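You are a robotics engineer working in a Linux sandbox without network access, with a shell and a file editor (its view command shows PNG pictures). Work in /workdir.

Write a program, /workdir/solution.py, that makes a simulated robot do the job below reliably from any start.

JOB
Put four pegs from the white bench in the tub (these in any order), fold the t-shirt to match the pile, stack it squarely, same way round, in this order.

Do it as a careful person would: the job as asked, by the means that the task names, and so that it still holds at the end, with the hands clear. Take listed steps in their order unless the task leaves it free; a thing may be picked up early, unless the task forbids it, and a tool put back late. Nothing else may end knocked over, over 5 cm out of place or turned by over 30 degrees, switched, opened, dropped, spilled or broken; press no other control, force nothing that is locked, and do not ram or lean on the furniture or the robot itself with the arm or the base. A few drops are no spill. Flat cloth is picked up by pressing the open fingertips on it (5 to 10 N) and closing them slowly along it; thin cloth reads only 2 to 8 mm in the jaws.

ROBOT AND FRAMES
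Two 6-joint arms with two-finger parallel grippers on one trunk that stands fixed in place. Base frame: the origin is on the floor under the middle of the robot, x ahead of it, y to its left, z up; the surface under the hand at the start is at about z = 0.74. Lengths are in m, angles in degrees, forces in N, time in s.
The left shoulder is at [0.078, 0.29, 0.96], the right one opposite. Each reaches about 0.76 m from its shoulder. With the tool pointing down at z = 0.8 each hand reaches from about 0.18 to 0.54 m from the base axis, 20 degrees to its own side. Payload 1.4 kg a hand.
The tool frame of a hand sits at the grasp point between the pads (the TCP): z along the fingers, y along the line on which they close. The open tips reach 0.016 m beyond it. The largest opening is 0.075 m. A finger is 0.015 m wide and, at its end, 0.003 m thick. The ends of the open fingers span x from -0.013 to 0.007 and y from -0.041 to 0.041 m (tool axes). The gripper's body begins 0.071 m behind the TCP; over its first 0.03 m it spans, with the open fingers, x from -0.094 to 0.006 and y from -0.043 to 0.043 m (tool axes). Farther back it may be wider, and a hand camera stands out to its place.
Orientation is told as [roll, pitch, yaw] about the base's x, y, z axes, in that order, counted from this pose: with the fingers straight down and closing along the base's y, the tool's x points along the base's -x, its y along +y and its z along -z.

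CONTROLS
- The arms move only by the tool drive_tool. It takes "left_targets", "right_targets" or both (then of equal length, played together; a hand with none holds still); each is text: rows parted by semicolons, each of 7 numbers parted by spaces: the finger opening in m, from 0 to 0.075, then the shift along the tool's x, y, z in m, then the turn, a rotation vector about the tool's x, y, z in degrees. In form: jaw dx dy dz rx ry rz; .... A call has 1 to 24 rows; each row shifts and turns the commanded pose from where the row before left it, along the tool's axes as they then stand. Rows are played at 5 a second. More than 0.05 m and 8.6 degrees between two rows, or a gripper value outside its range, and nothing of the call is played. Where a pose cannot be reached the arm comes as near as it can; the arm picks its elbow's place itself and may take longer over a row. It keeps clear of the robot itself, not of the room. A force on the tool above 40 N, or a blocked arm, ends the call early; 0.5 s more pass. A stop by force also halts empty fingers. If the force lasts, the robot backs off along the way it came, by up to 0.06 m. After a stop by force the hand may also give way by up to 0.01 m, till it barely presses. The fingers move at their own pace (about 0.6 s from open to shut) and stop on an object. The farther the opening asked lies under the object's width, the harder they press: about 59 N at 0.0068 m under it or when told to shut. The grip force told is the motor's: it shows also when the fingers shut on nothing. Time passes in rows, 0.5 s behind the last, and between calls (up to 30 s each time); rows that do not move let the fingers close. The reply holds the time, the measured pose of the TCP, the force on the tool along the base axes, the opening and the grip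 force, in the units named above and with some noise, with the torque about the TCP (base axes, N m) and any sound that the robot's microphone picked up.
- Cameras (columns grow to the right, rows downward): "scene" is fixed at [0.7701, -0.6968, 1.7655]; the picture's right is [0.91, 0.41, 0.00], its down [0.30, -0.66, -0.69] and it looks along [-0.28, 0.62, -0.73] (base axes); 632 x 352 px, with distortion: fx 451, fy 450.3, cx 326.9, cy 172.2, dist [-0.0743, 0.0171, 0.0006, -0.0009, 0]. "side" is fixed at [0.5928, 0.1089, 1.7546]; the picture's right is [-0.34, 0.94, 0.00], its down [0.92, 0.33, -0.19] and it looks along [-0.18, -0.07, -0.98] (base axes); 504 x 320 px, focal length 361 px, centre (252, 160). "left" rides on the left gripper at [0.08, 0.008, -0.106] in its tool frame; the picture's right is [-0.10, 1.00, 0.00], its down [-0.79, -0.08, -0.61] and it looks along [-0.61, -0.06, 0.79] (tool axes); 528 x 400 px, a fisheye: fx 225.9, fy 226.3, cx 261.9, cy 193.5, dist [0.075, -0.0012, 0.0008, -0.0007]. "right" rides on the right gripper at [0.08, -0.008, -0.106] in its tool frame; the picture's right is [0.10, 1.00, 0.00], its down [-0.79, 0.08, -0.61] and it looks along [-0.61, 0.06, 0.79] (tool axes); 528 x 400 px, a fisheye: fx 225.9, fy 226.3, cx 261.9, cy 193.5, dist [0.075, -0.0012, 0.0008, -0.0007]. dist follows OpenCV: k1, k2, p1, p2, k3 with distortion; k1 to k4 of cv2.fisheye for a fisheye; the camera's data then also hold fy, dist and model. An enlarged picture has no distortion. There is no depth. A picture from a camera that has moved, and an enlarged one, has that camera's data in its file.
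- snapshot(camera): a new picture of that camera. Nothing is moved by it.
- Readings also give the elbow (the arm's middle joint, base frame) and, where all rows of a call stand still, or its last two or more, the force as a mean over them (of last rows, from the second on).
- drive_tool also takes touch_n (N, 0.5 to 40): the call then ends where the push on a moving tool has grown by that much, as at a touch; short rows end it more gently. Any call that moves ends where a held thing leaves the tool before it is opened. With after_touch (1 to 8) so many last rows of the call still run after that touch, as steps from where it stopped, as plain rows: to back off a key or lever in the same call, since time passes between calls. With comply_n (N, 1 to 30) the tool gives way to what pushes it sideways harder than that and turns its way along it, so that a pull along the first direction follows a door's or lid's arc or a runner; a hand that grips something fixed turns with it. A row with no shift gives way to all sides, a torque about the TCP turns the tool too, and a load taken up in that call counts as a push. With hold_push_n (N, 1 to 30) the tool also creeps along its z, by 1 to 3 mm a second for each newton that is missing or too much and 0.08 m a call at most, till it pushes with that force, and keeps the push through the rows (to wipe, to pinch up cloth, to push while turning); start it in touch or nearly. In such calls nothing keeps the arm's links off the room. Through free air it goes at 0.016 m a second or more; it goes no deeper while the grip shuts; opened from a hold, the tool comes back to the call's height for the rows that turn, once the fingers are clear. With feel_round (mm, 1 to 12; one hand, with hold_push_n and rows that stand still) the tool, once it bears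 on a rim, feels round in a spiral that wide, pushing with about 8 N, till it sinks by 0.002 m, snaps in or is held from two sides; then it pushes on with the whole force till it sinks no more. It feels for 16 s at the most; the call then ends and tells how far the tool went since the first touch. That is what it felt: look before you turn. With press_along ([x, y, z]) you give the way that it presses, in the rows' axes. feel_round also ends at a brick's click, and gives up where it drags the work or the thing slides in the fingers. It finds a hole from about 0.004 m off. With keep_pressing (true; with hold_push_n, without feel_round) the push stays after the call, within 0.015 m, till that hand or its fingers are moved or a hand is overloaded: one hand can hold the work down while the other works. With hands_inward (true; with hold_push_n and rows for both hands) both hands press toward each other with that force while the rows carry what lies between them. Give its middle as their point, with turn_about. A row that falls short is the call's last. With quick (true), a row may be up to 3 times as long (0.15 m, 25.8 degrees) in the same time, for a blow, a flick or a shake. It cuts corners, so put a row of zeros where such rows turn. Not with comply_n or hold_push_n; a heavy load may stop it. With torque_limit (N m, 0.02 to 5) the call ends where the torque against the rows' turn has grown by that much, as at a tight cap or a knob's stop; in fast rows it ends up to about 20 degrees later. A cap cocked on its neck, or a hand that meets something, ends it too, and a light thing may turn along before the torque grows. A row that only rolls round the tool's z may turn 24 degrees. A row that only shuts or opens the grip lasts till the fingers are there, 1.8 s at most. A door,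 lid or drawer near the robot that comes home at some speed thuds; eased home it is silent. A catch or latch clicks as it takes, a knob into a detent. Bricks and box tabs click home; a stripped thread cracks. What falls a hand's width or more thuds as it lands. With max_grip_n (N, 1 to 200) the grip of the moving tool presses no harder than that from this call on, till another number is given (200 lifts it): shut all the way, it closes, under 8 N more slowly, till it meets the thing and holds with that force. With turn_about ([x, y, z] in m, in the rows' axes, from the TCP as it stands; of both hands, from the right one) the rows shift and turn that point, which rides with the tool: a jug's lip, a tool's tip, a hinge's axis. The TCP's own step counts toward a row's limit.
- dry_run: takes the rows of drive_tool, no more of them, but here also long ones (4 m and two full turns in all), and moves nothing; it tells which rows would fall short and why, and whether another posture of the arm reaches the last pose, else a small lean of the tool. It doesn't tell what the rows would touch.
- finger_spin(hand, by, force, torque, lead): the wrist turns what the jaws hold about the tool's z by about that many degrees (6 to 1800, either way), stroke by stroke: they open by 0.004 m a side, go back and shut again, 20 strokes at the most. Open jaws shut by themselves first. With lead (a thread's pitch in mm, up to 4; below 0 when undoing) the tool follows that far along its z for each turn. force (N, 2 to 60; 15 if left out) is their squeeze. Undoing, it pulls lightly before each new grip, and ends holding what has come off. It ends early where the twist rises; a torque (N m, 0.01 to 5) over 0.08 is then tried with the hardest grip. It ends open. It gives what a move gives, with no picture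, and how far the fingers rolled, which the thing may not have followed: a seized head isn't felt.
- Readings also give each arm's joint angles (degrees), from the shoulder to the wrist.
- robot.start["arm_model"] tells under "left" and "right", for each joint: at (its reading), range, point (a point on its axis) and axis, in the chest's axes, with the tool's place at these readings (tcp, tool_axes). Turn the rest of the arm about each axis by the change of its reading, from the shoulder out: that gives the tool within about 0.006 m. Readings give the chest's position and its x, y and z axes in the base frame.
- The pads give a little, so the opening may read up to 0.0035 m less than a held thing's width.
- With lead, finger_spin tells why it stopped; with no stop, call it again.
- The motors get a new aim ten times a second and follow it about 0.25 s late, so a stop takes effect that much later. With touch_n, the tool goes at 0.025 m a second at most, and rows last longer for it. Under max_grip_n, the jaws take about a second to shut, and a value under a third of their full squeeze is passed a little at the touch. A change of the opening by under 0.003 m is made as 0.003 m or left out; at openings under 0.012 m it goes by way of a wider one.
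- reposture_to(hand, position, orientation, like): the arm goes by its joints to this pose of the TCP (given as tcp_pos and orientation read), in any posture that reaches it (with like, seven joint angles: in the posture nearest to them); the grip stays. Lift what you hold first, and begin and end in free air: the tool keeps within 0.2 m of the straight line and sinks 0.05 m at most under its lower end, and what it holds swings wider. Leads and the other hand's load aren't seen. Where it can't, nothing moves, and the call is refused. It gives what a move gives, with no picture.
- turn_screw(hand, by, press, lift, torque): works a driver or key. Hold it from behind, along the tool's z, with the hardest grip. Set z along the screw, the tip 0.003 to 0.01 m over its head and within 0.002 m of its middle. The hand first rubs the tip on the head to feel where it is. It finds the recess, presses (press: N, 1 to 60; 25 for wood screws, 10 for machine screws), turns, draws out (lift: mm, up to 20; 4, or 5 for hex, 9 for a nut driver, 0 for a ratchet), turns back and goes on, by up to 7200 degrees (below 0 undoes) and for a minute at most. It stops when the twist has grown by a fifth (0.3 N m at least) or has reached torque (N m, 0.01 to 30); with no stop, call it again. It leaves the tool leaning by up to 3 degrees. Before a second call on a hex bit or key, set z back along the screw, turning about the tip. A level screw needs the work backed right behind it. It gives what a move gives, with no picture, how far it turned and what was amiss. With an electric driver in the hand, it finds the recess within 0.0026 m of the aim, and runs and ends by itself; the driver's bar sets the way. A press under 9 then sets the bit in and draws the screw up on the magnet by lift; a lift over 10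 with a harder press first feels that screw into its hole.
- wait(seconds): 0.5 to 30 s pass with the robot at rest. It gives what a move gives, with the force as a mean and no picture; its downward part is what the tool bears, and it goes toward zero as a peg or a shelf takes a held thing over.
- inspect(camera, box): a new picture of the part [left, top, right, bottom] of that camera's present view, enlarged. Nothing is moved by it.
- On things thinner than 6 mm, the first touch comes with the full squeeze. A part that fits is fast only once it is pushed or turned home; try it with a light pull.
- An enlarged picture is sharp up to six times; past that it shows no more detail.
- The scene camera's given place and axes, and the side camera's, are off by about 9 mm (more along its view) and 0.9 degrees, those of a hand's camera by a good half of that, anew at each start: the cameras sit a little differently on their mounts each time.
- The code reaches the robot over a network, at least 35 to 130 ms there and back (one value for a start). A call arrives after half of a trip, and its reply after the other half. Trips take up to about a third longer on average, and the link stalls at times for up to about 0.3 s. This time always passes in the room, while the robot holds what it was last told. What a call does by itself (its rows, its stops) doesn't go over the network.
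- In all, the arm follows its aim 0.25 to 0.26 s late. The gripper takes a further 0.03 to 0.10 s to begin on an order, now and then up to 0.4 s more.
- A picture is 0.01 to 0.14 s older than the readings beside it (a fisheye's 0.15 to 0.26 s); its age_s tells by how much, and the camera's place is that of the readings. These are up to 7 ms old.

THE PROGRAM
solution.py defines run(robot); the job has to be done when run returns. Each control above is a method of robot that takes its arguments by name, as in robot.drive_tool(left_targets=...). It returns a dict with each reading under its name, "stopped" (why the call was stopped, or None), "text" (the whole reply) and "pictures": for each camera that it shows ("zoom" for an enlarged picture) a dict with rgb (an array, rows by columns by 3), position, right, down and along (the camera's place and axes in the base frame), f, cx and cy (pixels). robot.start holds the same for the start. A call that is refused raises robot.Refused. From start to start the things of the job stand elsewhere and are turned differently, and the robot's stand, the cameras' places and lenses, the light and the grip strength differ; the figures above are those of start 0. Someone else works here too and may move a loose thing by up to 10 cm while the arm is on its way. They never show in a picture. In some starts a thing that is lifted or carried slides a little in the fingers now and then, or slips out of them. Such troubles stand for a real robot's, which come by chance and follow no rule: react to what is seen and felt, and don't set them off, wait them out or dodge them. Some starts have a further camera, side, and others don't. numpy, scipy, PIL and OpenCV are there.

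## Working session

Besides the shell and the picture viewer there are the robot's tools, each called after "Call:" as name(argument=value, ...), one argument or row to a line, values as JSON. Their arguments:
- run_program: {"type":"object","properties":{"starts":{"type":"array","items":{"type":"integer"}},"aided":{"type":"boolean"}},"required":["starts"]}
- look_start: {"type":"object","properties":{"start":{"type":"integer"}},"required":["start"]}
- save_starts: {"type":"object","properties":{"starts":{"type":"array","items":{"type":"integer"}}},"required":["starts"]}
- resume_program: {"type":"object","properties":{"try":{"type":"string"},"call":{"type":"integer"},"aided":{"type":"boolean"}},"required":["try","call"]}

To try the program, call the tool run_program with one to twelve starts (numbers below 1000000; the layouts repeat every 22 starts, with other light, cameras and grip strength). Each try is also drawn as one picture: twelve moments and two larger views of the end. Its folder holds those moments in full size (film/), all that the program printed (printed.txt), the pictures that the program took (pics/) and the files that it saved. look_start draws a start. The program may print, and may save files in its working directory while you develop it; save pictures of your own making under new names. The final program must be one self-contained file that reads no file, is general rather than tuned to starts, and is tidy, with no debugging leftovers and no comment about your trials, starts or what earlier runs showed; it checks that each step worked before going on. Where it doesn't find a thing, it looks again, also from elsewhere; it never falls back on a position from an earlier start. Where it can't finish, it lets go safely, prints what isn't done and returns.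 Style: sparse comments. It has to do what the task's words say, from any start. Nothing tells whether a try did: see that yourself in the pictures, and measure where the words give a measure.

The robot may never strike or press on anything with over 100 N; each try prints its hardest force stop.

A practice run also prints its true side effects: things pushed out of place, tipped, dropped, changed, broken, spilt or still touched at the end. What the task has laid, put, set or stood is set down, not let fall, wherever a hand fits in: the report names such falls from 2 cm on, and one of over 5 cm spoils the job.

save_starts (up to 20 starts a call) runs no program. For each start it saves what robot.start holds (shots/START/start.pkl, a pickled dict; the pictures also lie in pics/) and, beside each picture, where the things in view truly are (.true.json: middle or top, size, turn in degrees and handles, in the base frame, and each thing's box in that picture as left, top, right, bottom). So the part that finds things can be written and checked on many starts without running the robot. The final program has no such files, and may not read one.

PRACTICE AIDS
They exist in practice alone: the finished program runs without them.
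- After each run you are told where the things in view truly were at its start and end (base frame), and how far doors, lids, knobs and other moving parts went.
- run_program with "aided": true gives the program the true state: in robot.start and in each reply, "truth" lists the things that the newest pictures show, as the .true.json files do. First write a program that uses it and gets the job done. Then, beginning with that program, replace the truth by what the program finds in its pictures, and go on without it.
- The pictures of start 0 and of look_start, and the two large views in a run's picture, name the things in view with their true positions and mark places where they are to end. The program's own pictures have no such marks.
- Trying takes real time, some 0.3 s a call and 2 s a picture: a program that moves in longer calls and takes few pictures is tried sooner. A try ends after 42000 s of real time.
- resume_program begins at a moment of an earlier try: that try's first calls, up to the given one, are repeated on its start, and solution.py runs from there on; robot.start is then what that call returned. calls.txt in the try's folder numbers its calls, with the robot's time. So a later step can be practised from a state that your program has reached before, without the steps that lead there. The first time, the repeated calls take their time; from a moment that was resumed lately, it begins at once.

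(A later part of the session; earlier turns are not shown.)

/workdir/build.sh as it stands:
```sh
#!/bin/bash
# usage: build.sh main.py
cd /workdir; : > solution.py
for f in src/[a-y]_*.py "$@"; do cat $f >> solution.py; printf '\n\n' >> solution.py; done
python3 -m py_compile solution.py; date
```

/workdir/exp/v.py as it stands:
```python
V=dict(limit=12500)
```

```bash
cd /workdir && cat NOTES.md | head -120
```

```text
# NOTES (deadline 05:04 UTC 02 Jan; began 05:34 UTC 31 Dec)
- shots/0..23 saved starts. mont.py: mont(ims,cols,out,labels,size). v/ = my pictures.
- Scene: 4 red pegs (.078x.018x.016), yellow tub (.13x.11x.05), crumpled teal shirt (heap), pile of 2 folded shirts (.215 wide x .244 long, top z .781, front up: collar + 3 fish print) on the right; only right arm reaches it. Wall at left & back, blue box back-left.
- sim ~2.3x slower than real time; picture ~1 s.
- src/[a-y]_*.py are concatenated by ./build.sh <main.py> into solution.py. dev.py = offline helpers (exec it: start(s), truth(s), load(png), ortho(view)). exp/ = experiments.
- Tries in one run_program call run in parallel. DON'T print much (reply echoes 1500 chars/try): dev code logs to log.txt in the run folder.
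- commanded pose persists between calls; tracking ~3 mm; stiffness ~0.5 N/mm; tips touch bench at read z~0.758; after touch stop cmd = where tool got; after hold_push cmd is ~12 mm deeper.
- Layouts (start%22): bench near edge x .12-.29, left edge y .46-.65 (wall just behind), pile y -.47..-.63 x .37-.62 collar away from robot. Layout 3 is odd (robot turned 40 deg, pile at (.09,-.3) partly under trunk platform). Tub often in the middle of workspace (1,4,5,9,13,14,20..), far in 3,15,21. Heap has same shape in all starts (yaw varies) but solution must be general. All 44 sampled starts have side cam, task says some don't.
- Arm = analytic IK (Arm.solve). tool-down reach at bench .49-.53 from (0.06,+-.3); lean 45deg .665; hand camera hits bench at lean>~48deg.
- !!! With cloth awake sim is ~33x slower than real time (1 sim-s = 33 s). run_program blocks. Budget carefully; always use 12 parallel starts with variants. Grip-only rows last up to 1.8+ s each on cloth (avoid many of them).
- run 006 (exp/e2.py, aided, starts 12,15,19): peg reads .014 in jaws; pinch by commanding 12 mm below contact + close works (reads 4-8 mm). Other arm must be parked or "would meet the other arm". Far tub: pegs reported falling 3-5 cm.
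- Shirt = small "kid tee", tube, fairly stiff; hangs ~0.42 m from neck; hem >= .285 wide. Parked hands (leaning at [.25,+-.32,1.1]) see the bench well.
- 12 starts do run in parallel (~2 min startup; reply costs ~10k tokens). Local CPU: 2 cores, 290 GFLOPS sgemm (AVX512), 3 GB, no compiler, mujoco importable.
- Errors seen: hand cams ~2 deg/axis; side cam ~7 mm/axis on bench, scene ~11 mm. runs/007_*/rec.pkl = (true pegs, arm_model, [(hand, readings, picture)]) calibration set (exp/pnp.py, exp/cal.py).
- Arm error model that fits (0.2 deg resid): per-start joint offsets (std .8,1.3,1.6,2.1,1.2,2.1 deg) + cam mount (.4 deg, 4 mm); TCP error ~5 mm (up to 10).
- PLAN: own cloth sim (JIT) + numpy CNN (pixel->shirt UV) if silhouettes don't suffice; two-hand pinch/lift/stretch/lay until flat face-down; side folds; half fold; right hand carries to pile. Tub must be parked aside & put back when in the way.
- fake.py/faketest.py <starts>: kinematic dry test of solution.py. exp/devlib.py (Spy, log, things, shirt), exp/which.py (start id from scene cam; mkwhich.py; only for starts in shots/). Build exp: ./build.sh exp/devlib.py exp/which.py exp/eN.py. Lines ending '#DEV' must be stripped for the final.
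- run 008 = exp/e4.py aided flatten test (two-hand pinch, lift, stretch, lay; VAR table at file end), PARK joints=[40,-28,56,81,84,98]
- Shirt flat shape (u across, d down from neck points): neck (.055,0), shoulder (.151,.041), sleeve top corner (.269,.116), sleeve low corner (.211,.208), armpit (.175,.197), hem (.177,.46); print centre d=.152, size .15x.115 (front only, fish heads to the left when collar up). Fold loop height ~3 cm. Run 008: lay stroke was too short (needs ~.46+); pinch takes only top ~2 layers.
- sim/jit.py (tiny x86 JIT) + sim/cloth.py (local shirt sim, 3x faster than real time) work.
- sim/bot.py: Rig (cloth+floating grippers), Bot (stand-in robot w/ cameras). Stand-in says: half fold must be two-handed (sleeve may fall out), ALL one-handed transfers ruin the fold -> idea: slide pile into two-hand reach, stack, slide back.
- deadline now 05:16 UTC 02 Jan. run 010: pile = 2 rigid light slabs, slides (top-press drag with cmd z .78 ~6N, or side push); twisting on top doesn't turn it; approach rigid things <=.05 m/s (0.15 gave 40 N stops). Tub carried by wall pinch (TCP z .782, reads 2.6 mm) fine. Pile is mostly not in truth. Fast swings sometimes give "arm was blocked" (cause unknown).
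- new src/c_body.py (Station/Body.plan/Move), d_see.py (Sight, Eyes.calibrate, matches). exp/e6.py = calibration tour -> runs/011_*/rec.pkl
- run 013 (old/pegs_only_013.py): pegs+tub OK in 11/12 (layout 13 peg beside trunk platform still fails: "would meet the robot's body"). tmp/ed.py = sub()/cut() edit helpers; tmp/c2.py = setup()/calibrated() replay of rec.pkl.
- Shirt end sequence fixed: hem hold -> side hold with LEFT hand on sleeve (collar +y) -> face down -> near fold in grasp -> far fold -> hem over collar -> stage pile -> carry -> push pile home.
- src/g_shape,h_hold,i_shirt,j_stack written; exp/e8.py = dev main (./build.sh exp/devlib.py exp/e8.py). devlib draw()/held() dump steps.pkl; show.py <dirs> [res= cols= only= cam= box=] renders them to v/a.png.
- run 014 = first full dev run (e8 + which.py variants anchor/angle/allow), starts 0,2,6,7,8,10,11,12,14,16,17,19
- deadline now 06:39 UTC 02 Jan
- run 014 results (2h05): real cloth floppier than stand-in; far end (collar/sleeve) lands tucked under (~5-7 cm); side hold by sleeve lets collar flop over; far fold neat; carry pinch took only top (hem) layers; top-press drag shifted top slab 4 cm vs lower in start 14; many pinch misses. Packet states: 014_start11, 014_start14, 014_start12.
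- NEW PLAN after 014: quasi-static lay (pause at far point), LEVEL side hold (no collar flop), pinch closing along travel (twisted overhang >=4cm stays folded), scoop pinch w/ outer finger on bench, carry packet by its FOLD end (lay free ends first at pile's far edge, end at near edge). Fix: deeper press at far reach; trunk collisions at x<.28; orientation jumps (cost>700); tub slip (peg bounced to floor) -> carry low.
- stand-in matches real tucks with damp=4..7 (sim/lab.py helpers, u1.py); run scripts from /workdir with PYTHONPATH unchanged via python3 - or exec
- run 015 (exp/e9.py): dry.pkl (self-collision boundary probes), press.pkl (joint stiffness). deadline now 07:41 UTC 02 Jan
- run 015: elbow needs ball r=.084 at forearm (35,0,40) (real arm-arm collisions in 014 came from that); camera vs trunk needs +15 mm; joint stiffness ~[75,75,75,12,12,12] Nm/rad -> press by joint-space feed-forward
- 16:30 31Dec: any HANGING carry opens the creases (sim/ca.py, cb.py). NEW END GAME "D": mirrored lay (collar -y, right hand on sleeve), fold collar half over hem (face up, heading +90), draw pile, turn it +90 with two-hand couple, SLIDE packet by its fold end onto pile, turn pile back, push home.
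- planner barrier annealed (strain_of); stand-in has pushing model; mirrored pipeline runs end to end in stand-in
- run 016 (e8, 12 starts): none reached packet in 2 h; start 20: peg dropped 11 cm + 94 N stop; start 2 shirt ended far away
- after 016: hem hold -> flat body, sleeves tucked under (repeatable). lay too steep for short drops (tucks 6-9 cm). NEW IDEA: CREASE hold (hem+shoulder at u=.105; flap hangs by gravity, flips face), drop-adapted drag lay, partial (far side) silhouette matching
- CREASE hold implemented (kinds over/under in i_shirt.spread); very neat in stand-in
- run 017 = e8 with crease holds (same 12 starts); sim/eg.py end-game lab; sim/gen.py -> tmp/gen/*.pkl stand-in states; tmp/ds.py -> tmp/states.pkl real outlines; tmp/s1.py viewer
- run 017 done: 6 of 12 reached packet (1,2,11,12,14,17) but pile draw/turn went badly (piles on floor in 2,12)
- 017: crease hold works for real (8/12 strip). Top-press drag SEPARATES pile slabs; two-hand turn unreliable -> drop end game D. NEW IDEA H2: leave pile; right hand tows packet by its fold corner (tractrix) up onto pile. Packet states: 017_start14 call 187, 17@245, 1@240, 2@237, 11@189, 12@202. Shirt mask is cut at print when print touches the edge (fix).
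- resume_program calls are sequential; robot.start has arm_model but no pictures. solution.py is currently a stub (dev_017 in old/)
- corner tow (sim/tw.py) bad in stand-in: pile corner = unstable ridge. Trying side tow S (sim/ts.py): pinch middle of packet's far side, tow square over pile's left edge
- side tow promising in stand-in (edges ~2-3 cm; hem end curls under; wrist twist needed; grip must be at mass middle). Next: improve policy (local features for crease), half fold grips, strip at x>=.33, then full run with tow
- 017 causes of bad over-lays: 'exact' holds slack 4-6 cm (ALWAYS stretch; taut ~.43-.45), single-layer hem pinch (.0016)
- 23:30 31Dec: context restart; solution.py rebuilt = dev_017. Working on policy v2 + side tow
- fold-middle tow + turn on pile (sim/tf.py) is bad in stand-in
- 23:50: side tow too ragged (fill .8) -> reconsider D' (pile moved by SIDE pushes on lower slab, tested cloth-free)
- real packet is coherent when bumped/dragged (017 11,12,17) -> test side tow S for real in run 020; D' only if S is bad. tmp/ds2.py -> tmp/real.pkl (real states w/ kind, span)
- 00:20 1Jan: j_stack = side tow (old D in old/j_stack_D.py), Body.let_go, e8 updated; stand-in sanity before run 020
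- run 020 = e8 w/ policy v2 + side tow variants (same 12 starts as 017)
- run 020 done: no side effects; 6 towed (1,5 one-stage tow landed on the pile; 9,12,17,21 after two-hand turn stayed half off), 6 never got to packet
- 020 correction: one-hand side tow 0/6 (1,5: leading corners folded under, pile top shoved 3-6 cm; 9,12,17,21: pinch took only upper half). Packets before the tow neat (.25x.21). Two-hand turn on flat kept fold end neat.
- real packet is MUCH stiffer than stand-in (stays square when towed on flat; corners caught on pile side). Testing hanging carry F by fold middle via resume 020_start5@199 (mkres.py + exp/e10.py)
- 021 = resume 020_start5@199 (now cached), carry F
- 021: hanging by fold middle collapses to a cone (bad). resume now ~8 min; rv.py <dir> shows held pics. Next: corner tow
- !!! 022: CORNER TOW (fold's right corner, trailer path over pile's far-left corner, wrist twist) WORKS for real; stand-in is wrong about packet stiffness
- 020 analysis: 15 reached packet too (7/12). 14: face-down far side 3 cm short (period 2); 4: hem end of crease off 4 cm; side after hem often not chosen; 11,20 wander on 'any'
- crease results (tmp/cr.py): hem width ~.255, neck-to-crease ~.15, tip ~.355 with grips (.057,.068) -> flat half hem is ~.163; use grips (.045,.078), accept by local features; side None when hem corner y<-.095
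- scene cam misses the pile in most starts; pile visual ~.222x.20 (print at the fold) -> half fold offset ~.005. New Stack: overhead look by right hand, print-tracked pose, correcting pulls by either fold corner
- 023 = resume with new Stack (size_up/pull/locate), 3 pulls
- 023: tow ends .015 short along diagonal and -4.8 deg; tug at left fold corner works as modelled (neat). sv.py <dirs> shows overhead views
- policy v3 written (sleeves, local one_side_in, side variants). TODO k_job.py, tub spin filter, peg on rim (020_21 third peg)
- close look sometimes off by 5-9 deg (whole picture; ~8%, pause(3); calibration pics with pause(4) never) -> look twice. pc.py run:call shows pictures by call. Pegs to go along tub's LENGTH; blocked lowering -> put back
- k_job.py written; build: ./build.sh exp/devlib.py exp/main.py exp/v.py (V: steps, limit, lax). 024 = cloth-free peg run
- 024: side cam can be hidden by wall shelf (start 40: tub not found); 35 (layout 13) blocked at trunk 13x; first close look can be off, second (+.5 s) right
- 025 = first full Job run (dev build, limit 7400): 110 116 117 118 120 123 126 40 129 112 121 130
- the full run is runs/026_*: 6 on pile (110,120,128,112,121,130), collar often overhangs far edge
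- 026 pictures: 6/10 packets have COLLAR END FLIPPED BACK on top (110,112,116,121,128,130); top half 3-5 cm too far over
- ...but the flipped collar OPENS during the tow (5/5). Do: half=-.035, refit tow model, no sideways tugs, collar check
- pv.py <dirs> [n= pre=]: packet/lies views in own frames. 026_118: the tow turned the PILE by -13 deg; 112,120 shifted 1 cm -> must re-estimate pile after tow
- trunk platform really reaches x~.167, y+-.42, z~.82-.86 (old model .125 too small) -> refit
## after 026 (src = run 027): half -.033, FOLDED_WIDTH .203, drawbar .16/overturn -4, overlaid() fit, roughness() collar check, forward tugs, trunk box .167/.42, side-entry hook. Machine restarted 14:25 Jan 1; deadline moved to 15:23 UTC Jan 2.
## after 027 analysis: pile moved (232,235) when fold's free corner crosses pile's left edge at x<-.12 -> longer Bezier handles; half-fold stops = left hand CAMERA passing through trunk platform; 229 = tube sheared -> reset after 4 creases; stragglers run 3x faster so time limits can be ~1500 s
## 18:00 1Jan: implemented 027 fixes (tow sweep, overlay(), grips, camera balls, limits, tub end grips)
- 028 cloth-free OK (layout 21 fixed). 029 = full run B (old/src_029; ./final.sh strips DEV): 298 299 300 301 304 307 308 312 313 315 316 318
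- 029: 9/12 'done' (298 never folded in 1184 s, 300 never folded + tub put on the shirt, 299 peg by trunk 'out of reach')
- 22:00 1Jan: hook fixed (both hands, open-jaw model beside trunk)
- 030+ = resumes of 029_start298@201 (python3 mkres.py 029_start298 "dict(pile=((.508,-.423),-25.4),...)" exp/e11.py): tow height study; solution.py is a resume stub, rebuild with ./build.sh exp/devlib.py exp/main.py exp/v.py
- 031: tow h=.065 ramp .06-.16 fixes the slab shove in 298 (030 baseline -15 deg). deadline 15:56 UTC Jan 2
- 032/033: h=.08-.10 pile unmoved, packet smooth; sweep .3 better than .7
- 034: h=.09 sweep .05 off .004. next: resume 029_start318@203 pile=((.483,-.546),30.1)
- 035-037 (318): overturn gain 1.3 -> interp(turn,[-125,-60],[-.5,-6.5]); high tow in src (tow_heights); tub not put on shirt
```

```bash
cd /workdir && wc -l src/* && cat src/j_stack.py src/k_job.py && cat exp/main.py
```

```text
   184 src/a_kin.py
    58 src/b_cam.py
   375 src/c_body.py
   326 src/d_see.py
   198 src/e_bench.py
   205 src/f_pegs.py
   117 src/g_shape.py
   107 src/h_hold.py
   214 src/i_shirt.py
   234 src/j_stack.py
    81 src/k_job.py
  2099 total
# ---------------------------------------------------------------- stacking

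TOWING = (0.1, 0.008, 0.008)
# The lengths of the handles of the tow's Bezier curve, as shares of its chord.
TOW_HANDLES = ((0.35, 0.225), (0.25, 0.2), (0.15, 0.175), (0.05, 0.15))
TOW_INSETS = (0.035, 0.042, 0.049, 0.056)
# How far the cloth yields before the packet follows: in a long tow, and in a short tug.
TOW_SLACK = 0.014
TUG_SLACK = 0.004
# How far behind the gripped spot the point lies about which a dragged packet turns.
DRAWBAR = 0.16
PACKET_HALF = np.array([0.121, 0.107])
PACKET_HEIGHT = 0.015
REFOLD_UNTIL = 1250
AROUND = way(np.arange(0, 360, 10))


def trailed(packet, grip, pull):
    """Where a packet gets to when the gripped spot is drawn straight on by so much."""
    askew = np.tan(np.radians(packet.yaw + heading(grip) - heading(pull)) / 2) * np.exp(-norm(pull) / DRAWBAR)
    yaw = heading(pull) + 2 * np.degrees(np.arctan(askew)) - heading(grip)
    return Frame(Frame(packet.world(grip) + pull, yaw).world(-grip), yaw)


def towpath(packet, pile, grip, handles):
    """Places for the gripped spot, and how far the packet has turned at each; it follows like a trailer."""
    # After a slight bend the packet lags behind the path's heading, which therefore has to turn a little farther.
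    overturn = np.interp(wrap(pile.yaw - packet.yaw), [-125, -60], [-0.5, -6.5])
    headings = way(np.array([packet.yaw, pile.yaw + overturn]) + heading(grip))
    first, last = np.array([packet.world(grip), pile.world(grip + TOW_SLACK * unit(grip))]) - DRAWBAR * headings
    lead, trail = norm(last - first) * np.array(handles)[:, None] * headings
    knots, share = [first, first + lead, last - trail, last], np.linspace(0, 1, 200)[:, None]
    axle = sum(weight * share ** k * (1 - share) ** (3 - k) * knots[k] for k, weight in enumerate((1, 3, 3, 1)))
    ahead = unit(np.gradient(axle, axis=0, edge_order=2))
    track = axle + DRAWBAR * ahead
    done = np.r_[0, np.cumsum(norm(np.diff(track, axis=0)))]
    marks = np.searchsorted(done, np.linspace(0, done[-1] - 1e-6, 15))
    return track[marks], wrap(heading(ahead[marks]) - heading(ahead[0]))


def tow_heights(track, pile):
    """The corner is held high where the fold climbs the pile, lest it shove it, and is then laid down gradually."""
    to_go = np.r_[np.cumsum(norm(np.diff(track, axis=0))[::-1])[::-1], 0]
    return np.minimum(np.interp(distance_to(track, pile, PILE_HALF), [0.06, 0.19], [PILE_TOP + 0.085, BENCH + 0.018]),
                      PILE_TOP + np.interp(to_go, [0, 0.005, 0.05, 0.22], [0.015, 0.028, 0.028, 0.085]))


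def misalignment(packet, pile):
    """How far the packet's corners are from where they would be if it lay squarely on the pile."""
    return abs(pile.local(packet.world(corners_of(PILE_HALF))) - corners_of(PILE_HALF)).max()


def extents(points):
    return (points @ AROUND.T).max(0)


def nudged(frame, shift, spin, misfit):
    """Shifts and turns a frame, by about so much, to make a misfit small."""
    def moved(x):
        return Frame(frame.world(x[:2] * shift), frame.yaw + x[2] * spin)

    return moved(optimize.least_squares(lambda x: np.r_[x, misfit(moved(x))], np.zeros(3)).x)


def roughness(sight, frame, z):
    """How sharply creased the cloth looks between the print, at this frame, and the collar."""
    pixels = sight.project(at(frame.world(Grid((0.06, -0.07), (0.116, 0.06), 0.002).xy), z)).astype(np.float32)
    shade = cv2.GaussianBlur(cv2.remap(sight.colour[1].copy(), pixels, None, cv2.INTER_LINEAR), (0, 0), 1.2)
    return np.percentile(np.hypot(*np.gradient(np.log(shade + 0.01)))[3:-3, 3:-3], 90)


class Stack:
    """Tows the packet by a corner of its fold up onto the pile; it never hangs, so it stays folded."""

    def __init__(self, shirt):
        self.shirt, self.bench, self.body = shirt, shirt.bench, shirt.body
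        self.packet = self.half = self.emblem = self.corners = self.bare_pile = None
        self.misses = self.pulls = self.lifts = self.refolds = 0
        self.neat = self.square = self.done = False

    def work(self):
        """Looks at the packet and draws it on, until it lies squarely on the pile."""
        may_refold = self.body.now["time_s"] < REFOLD_UNTIL
        if not self.pulls:
            self.size_up()
            if self.emblem and (self.neat and self.misses < 4 or not may_refold):
                return self.pull(self.tows())
            return self.start_over()
        overhang, smooth = self.locate()
        off = max(misalignment(self.packet, self.bench.pile), overhang + 0.002)
        self.square = smooth and off < 0.029
        if smooth and self.pulls + self.misses < 6 and off > min(0.019 + 0.003 * (self.pulls + self.misses), 0.029):
            if ways := [*self.tows(), *self.tugs()]:
                return self.pull(ways)
        self.done = self.square or not may_refold or self.lifts > 4
        return None if self.done else self.take_off()

    def start_over(self):
        log("start over")  #DEV
        self.shirt.stage, self.bench.pile_covered, self.neat = "loose", False, False
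        self.misses, self.pulls, self.refolds = 0, 0, self.refolds + 1

    def from_above(self, xy, rim, top):
        """The right hand's view from straight above a place, the cloth whose rim is that high, and the prints on its top."""
        sight, grid = self.bench.look_down("right", at(xy, top)), Grid(xy - 0.3, xy + 0.3, 0.002)
        self.bench.sights.append(sight)  #DEV
        blobs = grid.blobs(morph(footprint([sight], "garment", grid, [rim]) > 0.5, cv2.MORPH_OPEN, 2), 0.015)
        if not blobs:
            raise Failure("there is no cloth where it was seen before")
        cloth = min(blobs, key=lambda blob: norm(grid.xy[blob].mean(0) - xy))
        prints = [Frame(sight.ground(sight.project(at(mark.frame.origin, MARK_HEIGHT["print"])), top), mark.frame.yaw - 90)
                  for mark in sight.marks(["print"])]
        hull = filled(cloth, convex=True)
        for mark in prints:
            cloth |= hull & grid.within(mark, (0.07, 0.11))
        return sight, Shape(grid, hull), grid.outline(filled(morph(cloth, cv2.MORPH_CLOSE, 10))).points, prints

    def size_up(self):
        """Measures the pile and the packet, and whether the packet is neat, face up and of the pile's size."""
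        bench = self.bench
        _, shape, outline, _ = self.from_above(bench.pile.origin, PILE_TOP - 0.011, PILE_TOP)
        box = squared(shape, bench.pile.yaw)
        log("pile", bench.pile.origin, bench.pile.yaw, box.frame.origin, box.frame.yaw, box.half)  #DEV
        if abs(box.half - PILE_HALF).max() < 0.015 and box.excess < 0.015:
            bench.pile, self.bare_pile = box.frame, (box.frame, box.frame.local(outline))
        else:
            self.bare_pile = bench.pile, corners_of(PILE_HALF - 0.008)
        guess = squared(Shape(bench.grid, bench.shirt), 90).frame
        sight, shape, _, prints = self.from_above(guess.origin, BENCH + 0.008, BENCH + PACKET_HEIGHT)
        box = squared(shape, guess.yaw)
        mark = next((mark for mark in prints if beyond(mark.origin - PRINT_PLACE * box.frame.axes[0], box.frame, 0.06) < 0), None)
        log("packet", box.frame.origin, box.frame.yaw, box.half, box.excess, box.fill, [(box.frame.local(m.origin), wrap(m.yaw - box.frame.yaw, 180)) for m in prints])  #DEV
        draw(box.frame.world(corners_of(box.half)), "packet", self.bench)  #DEV
        self.emblem, self.neat = None, False
        if mark:
            # A collar that lies turned back opens out on the way, and the packet is then longer by this much.
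            extra = max(box.frame.local(mark.origin)[0] - PRINT_PLACE + PILE_HALF[0] - box.half[0], 0)
            self.packet, self.half = Frame(box.frame.world([extra / 2, 0]), box.frame.yaw), box.half + [extra / 2, 0]
            self.emblem = Frame(self.packet.local(mark.origin), np.clip(wrap(mark.yaw - box.frame.yaw, 180), -5, 2))
            self.corners = self.packet.local([shape.corner_near(corner) for corner in box.frame.world(corners_of(box.half)[[2, 1]])])
            flaws = [*abs(self.half - PACKET_HALF) / 0.01, box.excess / 0.016, (1 - box.fill) / 0.08, abs(self.emblem.origin[1]) / 0.03]
            self.neat = max(flaws) < 1 + 0.08 * self.refolds
            log("flaws", self.half, np.array(flaws), roughness(sight, Frame(mark.origin, box.frame.yaw), BENCH + PACKET_HEIGHT))  #DEV

    def locate(self):
        """Finds the packet by its print; tells how far any cloth overhangs the pile, and whether the top lies smooth."""
        bench = self.bench
        share = np.interp(norm(self.packet.origin - bench.pile.origin), [0.1, 0.22], [1, 0])
        floor = BENCH + share * (PILE_TOP - BENCH)
        sight, _, outline, prints = self.from_above((bench.pile if share == 1 else self.packet).origin, floor, floor + PACKET_HEIGHT)
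        if not prints:
            draw(self.packet.world(corners_of(PILE_HALF)), "lies", self.bench)  #DEV
            return np.inf, False
        mark = min(prints, key=lambda mark: norm(self.packet.local(mark.origin) - self.emblem.origin))
        mark = Frame(mark.origin, self.packet.yaw + wrap(mark.yaw - self.emblem.yaw - self.packet.yaw, 180))
        self.packet = Frame(mark.world(-self.emblem.origin), mark.yaw)
        if share == 1:
            self.overlay(extents(outline))
        log("lies", len(prints), bench.pile.local(self.packet.origin), wrap(self.packet.yaw - bench.pile.yaw), wrap(mark.yaw - bench.pile.yaw), "off", misalignment(self.packet, bench.pile), bench.pile.local(outline).min(0), bench.pile.local(outline).max(0), "pile moved", self.bare_pile[0].local(bench.pile.origin), wrap(bench.pile.yaw - self.bare_pile[0].yaw), "rough", roughness(sight, mark, floor + PACKET_HEIGHT))  #DEV
        draw(self.packet.world(corners_of(self.half)), "lies", self.bench)  #DEV
        return beyond(outline, bench.pile, PILE_HALF).max(), roughness(sight, mark, floor + PACKET_HEIGHT) < 0.072

    def overlay(self, seen):
        """Shifts the pile until it lies within the cloth seen, and the packet until the two together make that up."""
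        pile, rim = self.bare_pile
        self.bench.pile = nudged(pile, 0.006, 1.8, lambda frame: np.maximum(extents(frame.world(rim)) - seen - 0.002, 0) / 0.002)
        under, core = extents(self.bench.pile.world(rim)), corners_of(self.half - 0.02)
        self.packet = nudged(self.packet, 0.003, 2, lambda frame: (np.maximum(under, extents(frame.world(core)) + 0.02) - seen) / 0.012)

    def grip(self, corner, least):
        """A spot inside a corner of the fold, and how far inside, where the finger will not bear on the pile's edge."""
        for inset in TOW_INSETS[min(least + self.misses, 3):]:
            spot = corner - inset * unit(np.sign(corner))
            if abs(beyond(self.packet.world(spot), self.bench.pile, PILE_HALF)) > 0.026:
                break
        return spot, inset

    def floor(self, place):
        return BENCH if distance_to(place, self.bench.pile, PILE_HALF) > 0.005 else PILE_TOP + 0.003

    def tows(self):
        """Ways to bring the packet onto the pile from afar; the later ones need less reach."""
        pile, packet, (grip, inset) = self.bench.pile, self.packet, self.grip(self.corners[0], 0)
        if norm(packet.origin - pile.origin) < 0.11:
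            return []
        return [(grip, inset, *towpath(packet, pile, grip, handles)) for handles in TOW_HANDLES]

    def tugs(self):
        """Straight pulls outward at either corner of the fold that square the packet up, the better one first."""
        pile, packet, options = self.bench.pile, self.packet, []
        for grip, inset in (self.grip(corner, 1) for corner in self.corners):
            pulls = way(packet.yaw + heading(grip) + np.arange(-60, 61, 15)) * np.geomspace(0.004, 0.12, 24)[:, None, None]
            pull = min(pulls.reshape(-1, 2), key=lambda pull: misalignment(trailed(packet, grip, pull), pile))
            end, start = trailed(packet, grip, pull), packet.world(grip)
            if misalignment(end, pile) < misalignment(packet, pile) - 0.005 and beyond(start, pile, PILE_HALF) < -0.016:
                track = np.linspace(start, start + pull + TUG_SLACK * unit(pull), 3)
                options.append((misalignment(end, pile), grip, inset, track, np.linspace(0, wrap(end.yaw - packet.yaw), 3)))
        log("tugs", [(o[0], o[1], o[2], self.packet.local(o[3][-1]) - o[1]) for o in options])  #DEV
        return [option[1:] for option in sorted(options, key=lambda option: option[0])]

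    def pull(self, ways):
        """Draws the packet along the first of these ways that the right hand can follow."""
        pile = self.bench.pile
        self.misses += 1
        for grip, inset, track, turns in ways:
            pinch = Pinch(track[0], self.packet.yaw + heading(np.sign(grip)))
            course = leaving(at(track, tow_heights(track, pile))[:, None], 0.015 * way(pinch.outward + turns[-1]))
            hold = Hold(self.body, [pinch], course, ["right"], np.r_[turns, turns[-1], turns[-1]], LEVEL, TOWING,
                        self.floor(track[0]), inset)
            log("tow", hold.plan and hold.plan.cost, grip, pile.local(track[[0, -1]]).tolist(), turns[-1], hold.plan and wrap(yaw_of(hold.plan.poses["right"][-3]) - hold.twist[0]))  #DEV
            if hold.plan:
                draw(self.packet.world(corners_of(PILE_HALF))); draw(np.array(course)[:, 0], "tow", self.bench)  #DEV
                hold.pinch(TWO_LAYERS)
                self.misses, self.pulls, self.square, self.bench.pile_covered = 0, self.pulls + 1, False, True
                arrived = hold.lift().take(hold.plan, 0, -3, speed=0.18 if len(track) > 3 else 0.06).attempt()
                reached = np.argmin(norm(track - hold.tips()[0, :2]))
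                yaw = self.packet.yaw + turns[reached]
                self.packet = Frame(Frame(track[reached], yaw).world(-grip), yaw)
                if not arrived:
                    raise Failure("the pull at the folded shirt was cut short")
                return hold.release(Move(self.body), hold.plan)
        raise Failure("the right hand cannot draw the shirt squarely onto the pile")

    def take_off(self):
        """Lifts a shirt that does not lie right off the pile, to be folded again."""
        grip = self.packet.world(self.corners[1] * (0.6 - 0.22 * (self.lifts % 3)))
        self.lifts += 1
        course = leaving([at([grip], BENCH + 0.3), at([(0.45, -0.05)], BENCH + 0.25), at([(0.42, 0.1)], BENCH + 0.03)])
        hold = easiest(Hold(self.body, [Pinch(grip, self.body.arm["right"].bearing(grip) + spin)], course, ["right"],
                            floor=self.floor(grip), inset=0.042) for spin in (70, 90, 110))
        draw([grip], "take off", self.bench)  #DEV
        hold.pinch()
        self.start_over()
        hold.release(hold.lift().take(hold.plan, 0, -3, speed=0.25), hold.plan)
# ---------------------------------------------------------------- the job

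PEGS = 4
SPREAD_UNTIL = 1500


class Job:
    """Chooses each step by what the last look at the bench shows, so that a step that failed is made up for."""

    def __init__(self, robot):
        self.body = Body(robot)
        self.bench = Bench(self.body)
        self.pegs, self.shirt = Pegs(self.bench), Shirt(self.bench)
        self.stack = Stack(self.shirt)
        self.tries, self.trouble = Counter(), "it did not come out right"

    def work(self):
        """The steps that are due, in their order, each with how often it may be taken."""
        bench, pegs, shirt = self.bench, self.pegs, self.shirt
        if not bench.eyes.errors:
            yield bench.get_bearings, 2
        if not (bench.tub and bench.pile) or bench.shirt is None and not bench.pile_covered:
            yield bench.search, 4
        if bench.tub and (pegs.stored < PEGS or not self.tries[shirt.work]):
            if bench.find_pegs():
                yield pegs.store_one, 18
            elif pegs.stored < PEGS:
                yield bench.search, 1
        if pegs.stored < PEGS and bench.pegs:
            return
        if bench.pile and (bench.shirt is not None or bench.pile_covered) and not self.stack.done:
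            if bench.tub and pegs.tub_in_the_way():
                yield pegs.set_tub_aside, 5
            if not in_time(self): return  #DEV
            if shirt.stage == "packet":
                yield self.stack.work, 40
            elif shirt.stage != "loose" or self.body.now["time_s"] < SPREAD_UNTIL:
                yield shirt.work, 90

    def tidying(self):
        if not self.pegs.tub_is_home():
            yield (self.pegs.return_tub, 6) if self.bench.tub else (self.bench.search, 5)

    def attempt(self, step):
        try:
            step()
        except Exception as trouble:
            log("FAIL", trouble if isinstance(trouble, Failure) else traceback.format_exc())  #DEV
            self.trouble = trouble
            with contextlib.suppress(Failure):
                self.body.let_go()

    def carry_out(self, steps):
        while step := next((step for step, limit in steps() if self.tries[step] < limit), None):
            self.tries[step] += 1
            log("STEP", step.__qualname__, self.shirt.stage); checkpoint(self)  #DEV
            self.attempt(step)
            if step != self.bench.search:
                self.attempt(self.bench.survey)

    def undone(self):
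        if self.bench.pegs or self.pegs.stored < PEGS:
            yield "only %d pegs are known to be in the tub" % min(self.pegs.stored, PEGS - len(self.bench.pegs))
        if not self.stack.neat:
            yield "the t-shirt is not neatly folded"
        if not self.stack.square:
            yield "the t-shirt does not lie squarely on the pile"
        if not self.pegs.tub_is_home():
            yield "the tub is not back in its place"


def run(robot):
    robot = Spy(robot)  #DEV
    job = Job(robot)
    prepare(job)  #DEV
    job.carry_out(job.work)
    job.carry_out(job.tidying)
    job.body.park()
    undone = "; ".join(job.undone())
    finish(job, undone)  #DEV
    print("Not done: %s. Last trouble: %s." % (undone, job.trouble) if undone else "The job is done.")
def in_time(job):
    return job.tries[job.shirt.work]<V.get('steps',99) and time.time()-_T0<V.get('limit',9e9)+{'loose':0,'one side':400,'strip':800,'packet':2200}[job.shirt.stage] or 0
def prepare(job):
    B=job.bench;_S['eyes']=B.eyes
    if 'BOT' in globals():
        V.clear();V.update(getattr(BOT,'V',{}))
        if not BOT.pegs: B.survey();B.find_edge();B.eyes.errors={0:0};job.pegs.stored=4
    log('variant',V)
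def finish(job,undone):
    if job.bench.pile: draw(job.bench.pile.world(corners_of(PILE_HALF)),'end',job.bench)
    log('END',undone,job.tries[job.shirt.work],BOT.score() if 'BOT' in globals() else '')
def checkpoint(job):
    B=job.bench
    if B.pile and 'BOT' not in globals(): pickle.dump((_S['model'],B.eyes.errors,[job.body.arm[h].bias for h in HANDS],B.edge.origin,B.edge.yaw,B.pile.origin,B.pile.yaw),open('state.pkl','wb'))
```

```bash
cd /workdir && cat src/f_pegs.py
```

```text
# ---------------------------------------------------------------- pegs and tub

TUB_SIDING = np.array([0.48, 0.38])


def cheapest(plans):
    return min(filter(None, plans), key=lambda plan: plan.cost, default=None)


def priced(plan, extra, limit=np.inf):
    return plan._replace(cost=plan.cost + extra) if plan and plan.cost < limit else None


class Pegs:
    """Puts pegs in the tub, and shifts the tub when it is too far off or in the way."""

    def __init__(self, bench):
        self.bench, self.body = bench, bench.body
        self.stored = self.turns = 0
        self.tub_home = self.tub_yaw = None
        self.doubted = False

    def mind_heap(self):
        if self.bench.shirt is not None:
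            box, size = box_of(self.bench.grid.xy[self.bench.shirt])
            self.body.room.boxes["shirt"] = box, np.maximum(size / 2 - 0.035, 0.01), BENCH, BENCH + 0.065

    def transfer(self, hand, peg, spot=None):
        """The best plan for picking a peg up and setting it down level, in the tub or else on a spot of the bench."""
        out, plans = self.body.arm[hand].bearing, []
        if spot is None:
            (place, height), grips, limit = self.next_berth(), [0], 4
        else:
            place, height = Frame(spot, peg.yaw + out(spot) - out(peg.origin)), BENCH + 0.006
            grips, limit = [0, -0.015, 0.015, -0.027, 0.027], 25
        for grip, flip in itertools.product(grips, (0, 180)):
            here, there = peg.world([grip, 0]), Frame(place.origin, place.yaw + flip).world([grip, 0])
            twist = wrap(place.yaw + flip - peg.yaw - out(there) + out(here))
            yaw = peg.yaw + out(there) - out(here) + twist
            away = np.array([max(TRUNK_HALF[0] + 0.085 - here[0], 0), 0])
            path = [Station(at(here + away, BENCH + 0.1), peg.yaw),
                    Station(at(here + away / 8, BENCH + 0.03), peg.yaw, LOOSE, STIFF),
                    Station(at(here, BENCH + 0.004), peg.yaw, (0.14, 0.02, 0.17), RIGID),
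                    Station(at(there, BENCH + 0.14), yaw, LOOSE, (0, 0.2, 0.2)),
                    Station(at(there, BENCH + 0.07), yaw, LOOSE, RIGID), Station(at(there, height), yaw, SUPPLE, RIGID)]
            if abs(twist) < 125:
                plans.append(priced(self.body.plan({hand: path}, 0.045), 200 * abs(grip), limit))
        return cheapest(plans)

    def next_berth(self):
        """The pegs lie along the tub, two on its floor and the further ones on these."""
        tub, upper = self.bench.tub, self.stored > 1
        return Frame(tub.origin + 0.015 * (-1) ** self.stored * way(wrap(tub.yaw - 20, 180) + 110), tub.yaw), \
            BENCH + (0.027 if upper else 0.014)

    def relay(self):
        """A spot for a peg that cannot go into the tub at one go."""
        return self.bench.free_spot((0.45, 0.12), 0.085, self.bench.pegs)

    def store_one(self):
        bench, arms = self.bench, self.body.arm
        self.mind_heap()
        if norm(bench.tub.origin - arms["left"].base) > 0.545:
            return self.set_tub_aside()
        self.turns += 1
        peg = bench.pegs[self.turns % len(bench.pegs)]
        hands = sorted(HANDS, key=lambda h: abs(norm(peg.origin - arms[h].base) - 0.35))
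        for spot, hand in itertools.product((None, self.relay()), hands):
            if self.transfer(hand, peg, spot):
                return self.move_peg(hand, peg, spot)
        return self.hook(peg)

    def sight_peg(self, hand, peg):
        """The peg as the hand above it sees it; a sighting off its known place has to be confirmed."""
        bench, last = self.bench, peg
        for _ in range(3):
            seen = [mark.frame for mark in bench.eyes.look(hand).marks(["peg"])]
            seen = [f for f in seen if norm(f.origin - peg.origin) < 0.12 and norm(f.origin - bench.tub.origin) > 0.06
                    and all(norm(f.origin - other.origin) > 0.02 for other in bench.pegs if other is not peg)]
            log("peg", hand, peg.origin, [f.origin - peg.origin for f in seen])  #DEV
            before, last = last, min(seen, key=lambda f: norm(f.origin - peg.origin), default=peg)
            if norm(last.origin - before.origin) < 0.008:
                break
            self.body.call("wait", seconds=0.5)
        return last

    def move_peg(self, hand, peg, spot):
        body, plan = self.body, self.transfer(hand, peg, spot)
        Move(body).begin(plan, 0.045).pause(4).play(max_grip_n=200)
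        peg = self.sight_peg(hand, peg)
        spot = spot if self.transfer(hand, peg, spot) else self.relay()
        plan = self.transfer(hand, peg, spot)
        if not plan:
            return self.hook(peg)
        Move(body).begin(plan).take(plan, 1, speed=0.17).take(plan, 2, speed=0.05).pause(2).grip([hand], 0, 4).play()
        log("gripped", plan.cost, body.tip(hand), body.width(hand), body.force(hand))  #DEV
        if not 0.008 < body.width(hand) < 0.03:
            raise Failure("the fingers missed the peg")
        Move(body).take(plan, 0).begin(plan, station=3).pause(3).play()
        if spot is None and self.bench.tub_has_moved(hand):
            self.bench.survey()
            if not (self.bench.tub and (plan := self.transfer(hand, peg))):
                raise Failure("the tub has moved out of reach")
            Move(body).begin(plan, station=3).pause(2).play()
        lowered = Move(body).take(plan, 4, speed=0.15).take(plan, 5, speed=0.06).attempt()
        log("lowered", body.tip(hand), body.tip(hand) - tip_of(plan.poses[hand][5]), body.width(hand), body.force(hand))  #DEV
        if not lowered or body.width(hand) < 0.006 or body.pose(hand)[0][2] > plan.poses[hand][5][0][2] + 0.013:
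            Move(body).take(plan, 4, speed=0.12).take(plan, 3).play()
            raise Failure("the peg did not get down to its place")
        Move(body).grip([hand], body.width(hand) + 0.012).pause(2).take(plan, 4, speed=0.12).take(plan, 3).play()
        self.stored += spot is None

    def hooking(self, hand, peg):
        """Plans for setting the shut fingertips behind a peg, as near its middle as may be, and drawing it away."""
        if far_off := peg.origin[0] > TRUNK_HALF[0] + 0.1:
            out, firm, spins, slant, price = self.body.arm[hand].bearing(peg.origin), SUPPLE, (-25, 0, 25), (0, 0), 1000
        else:
            out, firm, spins, slant, price = 180, LOOSE, (0, 60, 120), (-40, 0), 30
        along, across = peg.axes * np.where(peg.axes @ way(out) < 0, -1, 1)[:, None]
        pull = -unit(across + 1.5 * way(out))
        for (back, behind), spin in itertools.product(((0.004, 0.028), (0.014, 0.024), (0.024, 0.022), (0.03, 0.016)), spins):
            spot = peg.origin - back * along + behind * across
            entry = spot if far_off else spot - (0.062 - back) * along + 0.012 * pull
            tips = at([entry + (0.03 if far_off else 0.06) * pull, entry, spot, spot + 0.085 * pull, spot + 0.075 * pull],
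                      BENCH + np.array([0.07, 0.03 if far_off else 0.008, 0.001, 0.001, 0.08]))
            path = [Station(tip, out + spin, firm, STIFF, slant) for tip in tips]
            # Beside the trunk the gripper's full width counts, though the fingers are shut.
            yield priced(self.body.plan({hand: path}, 0.004 if far_off else 0.07), price * back, 45)

    def hook(self, peg):
        """Draws away a peg that is too far off or too near the trunk to grip."""
        plan = cheapest(plan for hand in HANDS for plan in self.hooking(hand, peg))
        if not plan:
            raise Failure("a peg is out of reach")
        log("hook", peg.origin, plan.cost, [(h, tip_of(p[2]), p[2][1][:, 2]) for h, p in plan.poses.items()])  #DEV
        Move(self.body).begin(plan, 0.004).take(plan, 1, speed=0.12).take(plan, 2, speed=0.04).pause(1) \
            .take(plan, 3, speed=0.05).pause(1).take(plan, 4).play()

    def tub_in_the_way(self):
        return self.bench.tub.world(corners_of(TUB_HALF - 0.008))[:, 1].min() < 0.315

    def set_tub_aside(self):
        self.mind_heap()
        self.body.room.boxes.pop("tub", None)
        spot = self.bench.free_spot(TUB_SIDING, 0.12 if self.bench.pegs else 0.085, self.bench.pegs, (1, 3))
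        halfway = self.bench.free_spot((0.5, 0.2), 0.12, self.bench.pegs)
        yaws = [yaw for yaw in range(0, 360, 90) if abs(wrap(yaw - (self.tub_home or self.bench.tub).yaw)) < 92]
        self.move_tub([Frame(spot, yaw) for yaw in yaws if yaw % 180 == 0], [Frame(spot, yaw) for yaw in yaws if yaw % 180],
                      [Frame(halfway, yaw) for yaw in yaws])

    def tub_is_home(self):
        tub, home = self.bench.tub, self.tub_home
        return not home or tub and norm(tub.origin - home.origin) < 0.036 and abs(wrap(tub.yaw - home.yaw, 90)) < 20

    def return_tub(self):
        home, shirt = self.tub_home, self.bench.shirt
        if shirt is not None and shirt[self.bench.grid.within(home, TUB_HALF)].any():
            raise Failure("the shirt lies on the tub's place")
        inward, turned = unit(self.body.arm["left"].base - home.origin), wrap(self.tub_yaw - home.yaw)
        self.move_tub([home],
                      *([Frame(home.origin + short * inward, home.yaw + spin) for spin in (0, -10, 10)] for short in (0.014, 0.027)),
                      *([Frame(home.origin + 0.15 * inward, home.yaw + spin)] for spin in (0, turned / 2)))

    def tub_routes(self, tub, goals, grips):
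        """Plans, each with its goal, for carrying the tub by one of its walls."""
        lift = 0.03 if self.bench.pegs else 0.013
        for goal, side, along in itertools.product(goals, range(4), grips):
            wall = Frame((0, 0), 90 * side).world([TUB_HALF[side % 2] - 0.003, along])
            spin, yaw = wrap(goal.yaw - tub.yaw), tub.yaw + 90 * side + 90
            path = []
            for share, up in ((0, 0.09), (0, 0.036), (0, 0), (0, lift), (0.5, lift), (1, lift), (1, -0.002), (1, 0.08)):
                frame = Frame(tub.origin + share * (goal.origin - tub.origin), tub.yaw + share * spin)
                path.append(Station(at(frame.world(wall), TUB_RIM - 0.021 + up), yaw + share * spin,
                                    LOOSE if up else (0.4, 0.04, 0.6), RIGID if 1 < len(path) < 7 else STIFF))
            plan = abs(spin) < 100 and priced(self.body.plan({"left": path}, 0.04), 150 * abs(along) + abs(spin) / 30, 40)
            if plan:
                yield plan, goal

    def move_tub(self, *choices):
        """Carries the tub to a goal of the first choice that the arm can serve."""
        body, tub, hand = self.body, self.bench.tub, "left"
        if self.tub_home:
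            tub = Frame(tub.origin, self.tub_yaw + wrap(tub.yaw - self.tub_yaw, 90))
        body.room.boxes.pop("tub", None)
        # At the end of the arm's reach, the open fingers still straddle a wall if they stop a little short of it.
        short = Frame(tub.origin + 0.013 * unit(body.arm[hand].base - tub.origin), tub.yaw)
        options = itertools.product((tub, short), choices, ((0, -0.022, 0.022), (-0.034, 0.034)))
        routes = next(filter(None, (list(self.tub_routes(*option)) for option in options)), None)
        body.room.boxes["tub"] = tub, TUB_HALF, BENCH, TUB_RIM
        if not routes:
            raise Failure("the tub cannot be reached")
        plan, goal = min(routes, key=lambda route: route[0].cost)
        log("tub plan", plan.cost, goal.origin, goal.yaw, plan.poses[hand][2][1][:, 2])  #DEV
        Move(body).begin(plan, 0.04).pause(2).play()
        self.doubted = not self.doubted and self.bench.tub_has_moved(hand)
        if self.doubted:
            raise Failure("the tub has moved")
        Move(body).take(plan, 1, speed=0.15).take(plan, 2, speed=0.05).pause(1).grip([hand], 0, 4).pause(2).play(max_grip_n=30)
        log("tub gripped", body.tip(hand), body.width(hand), body.force(hand))  #DEV
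        if body.width(hand) < 0.001:
            raise Failure("the fingers missed the tub's wall")
        self.tub_home, self.tub_yaw = self.tub_home or tub, tub.yaw + wrap(goal.yaw - tub.yaw) / 2
        Move(body).take(plan, 3, speed=0.06).take(plan, 4, 5, speed=0.13).pause(1).take(plan, 6, speed=0.04).pause(1).play()
        self.tub_yaw = goal.yaw
        Move(body).grip([hand], 0.025).pause(2).take(plan, 7, speed=0.12).play(max_grip_n=200)
```

```bash
cd /workdir && echo "V=dict(steps=0)" > exp/v.py && ./build.sh exp/devlib.py exp/main.py exp/v.py
```

```text
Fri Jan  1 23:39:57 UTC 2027
```

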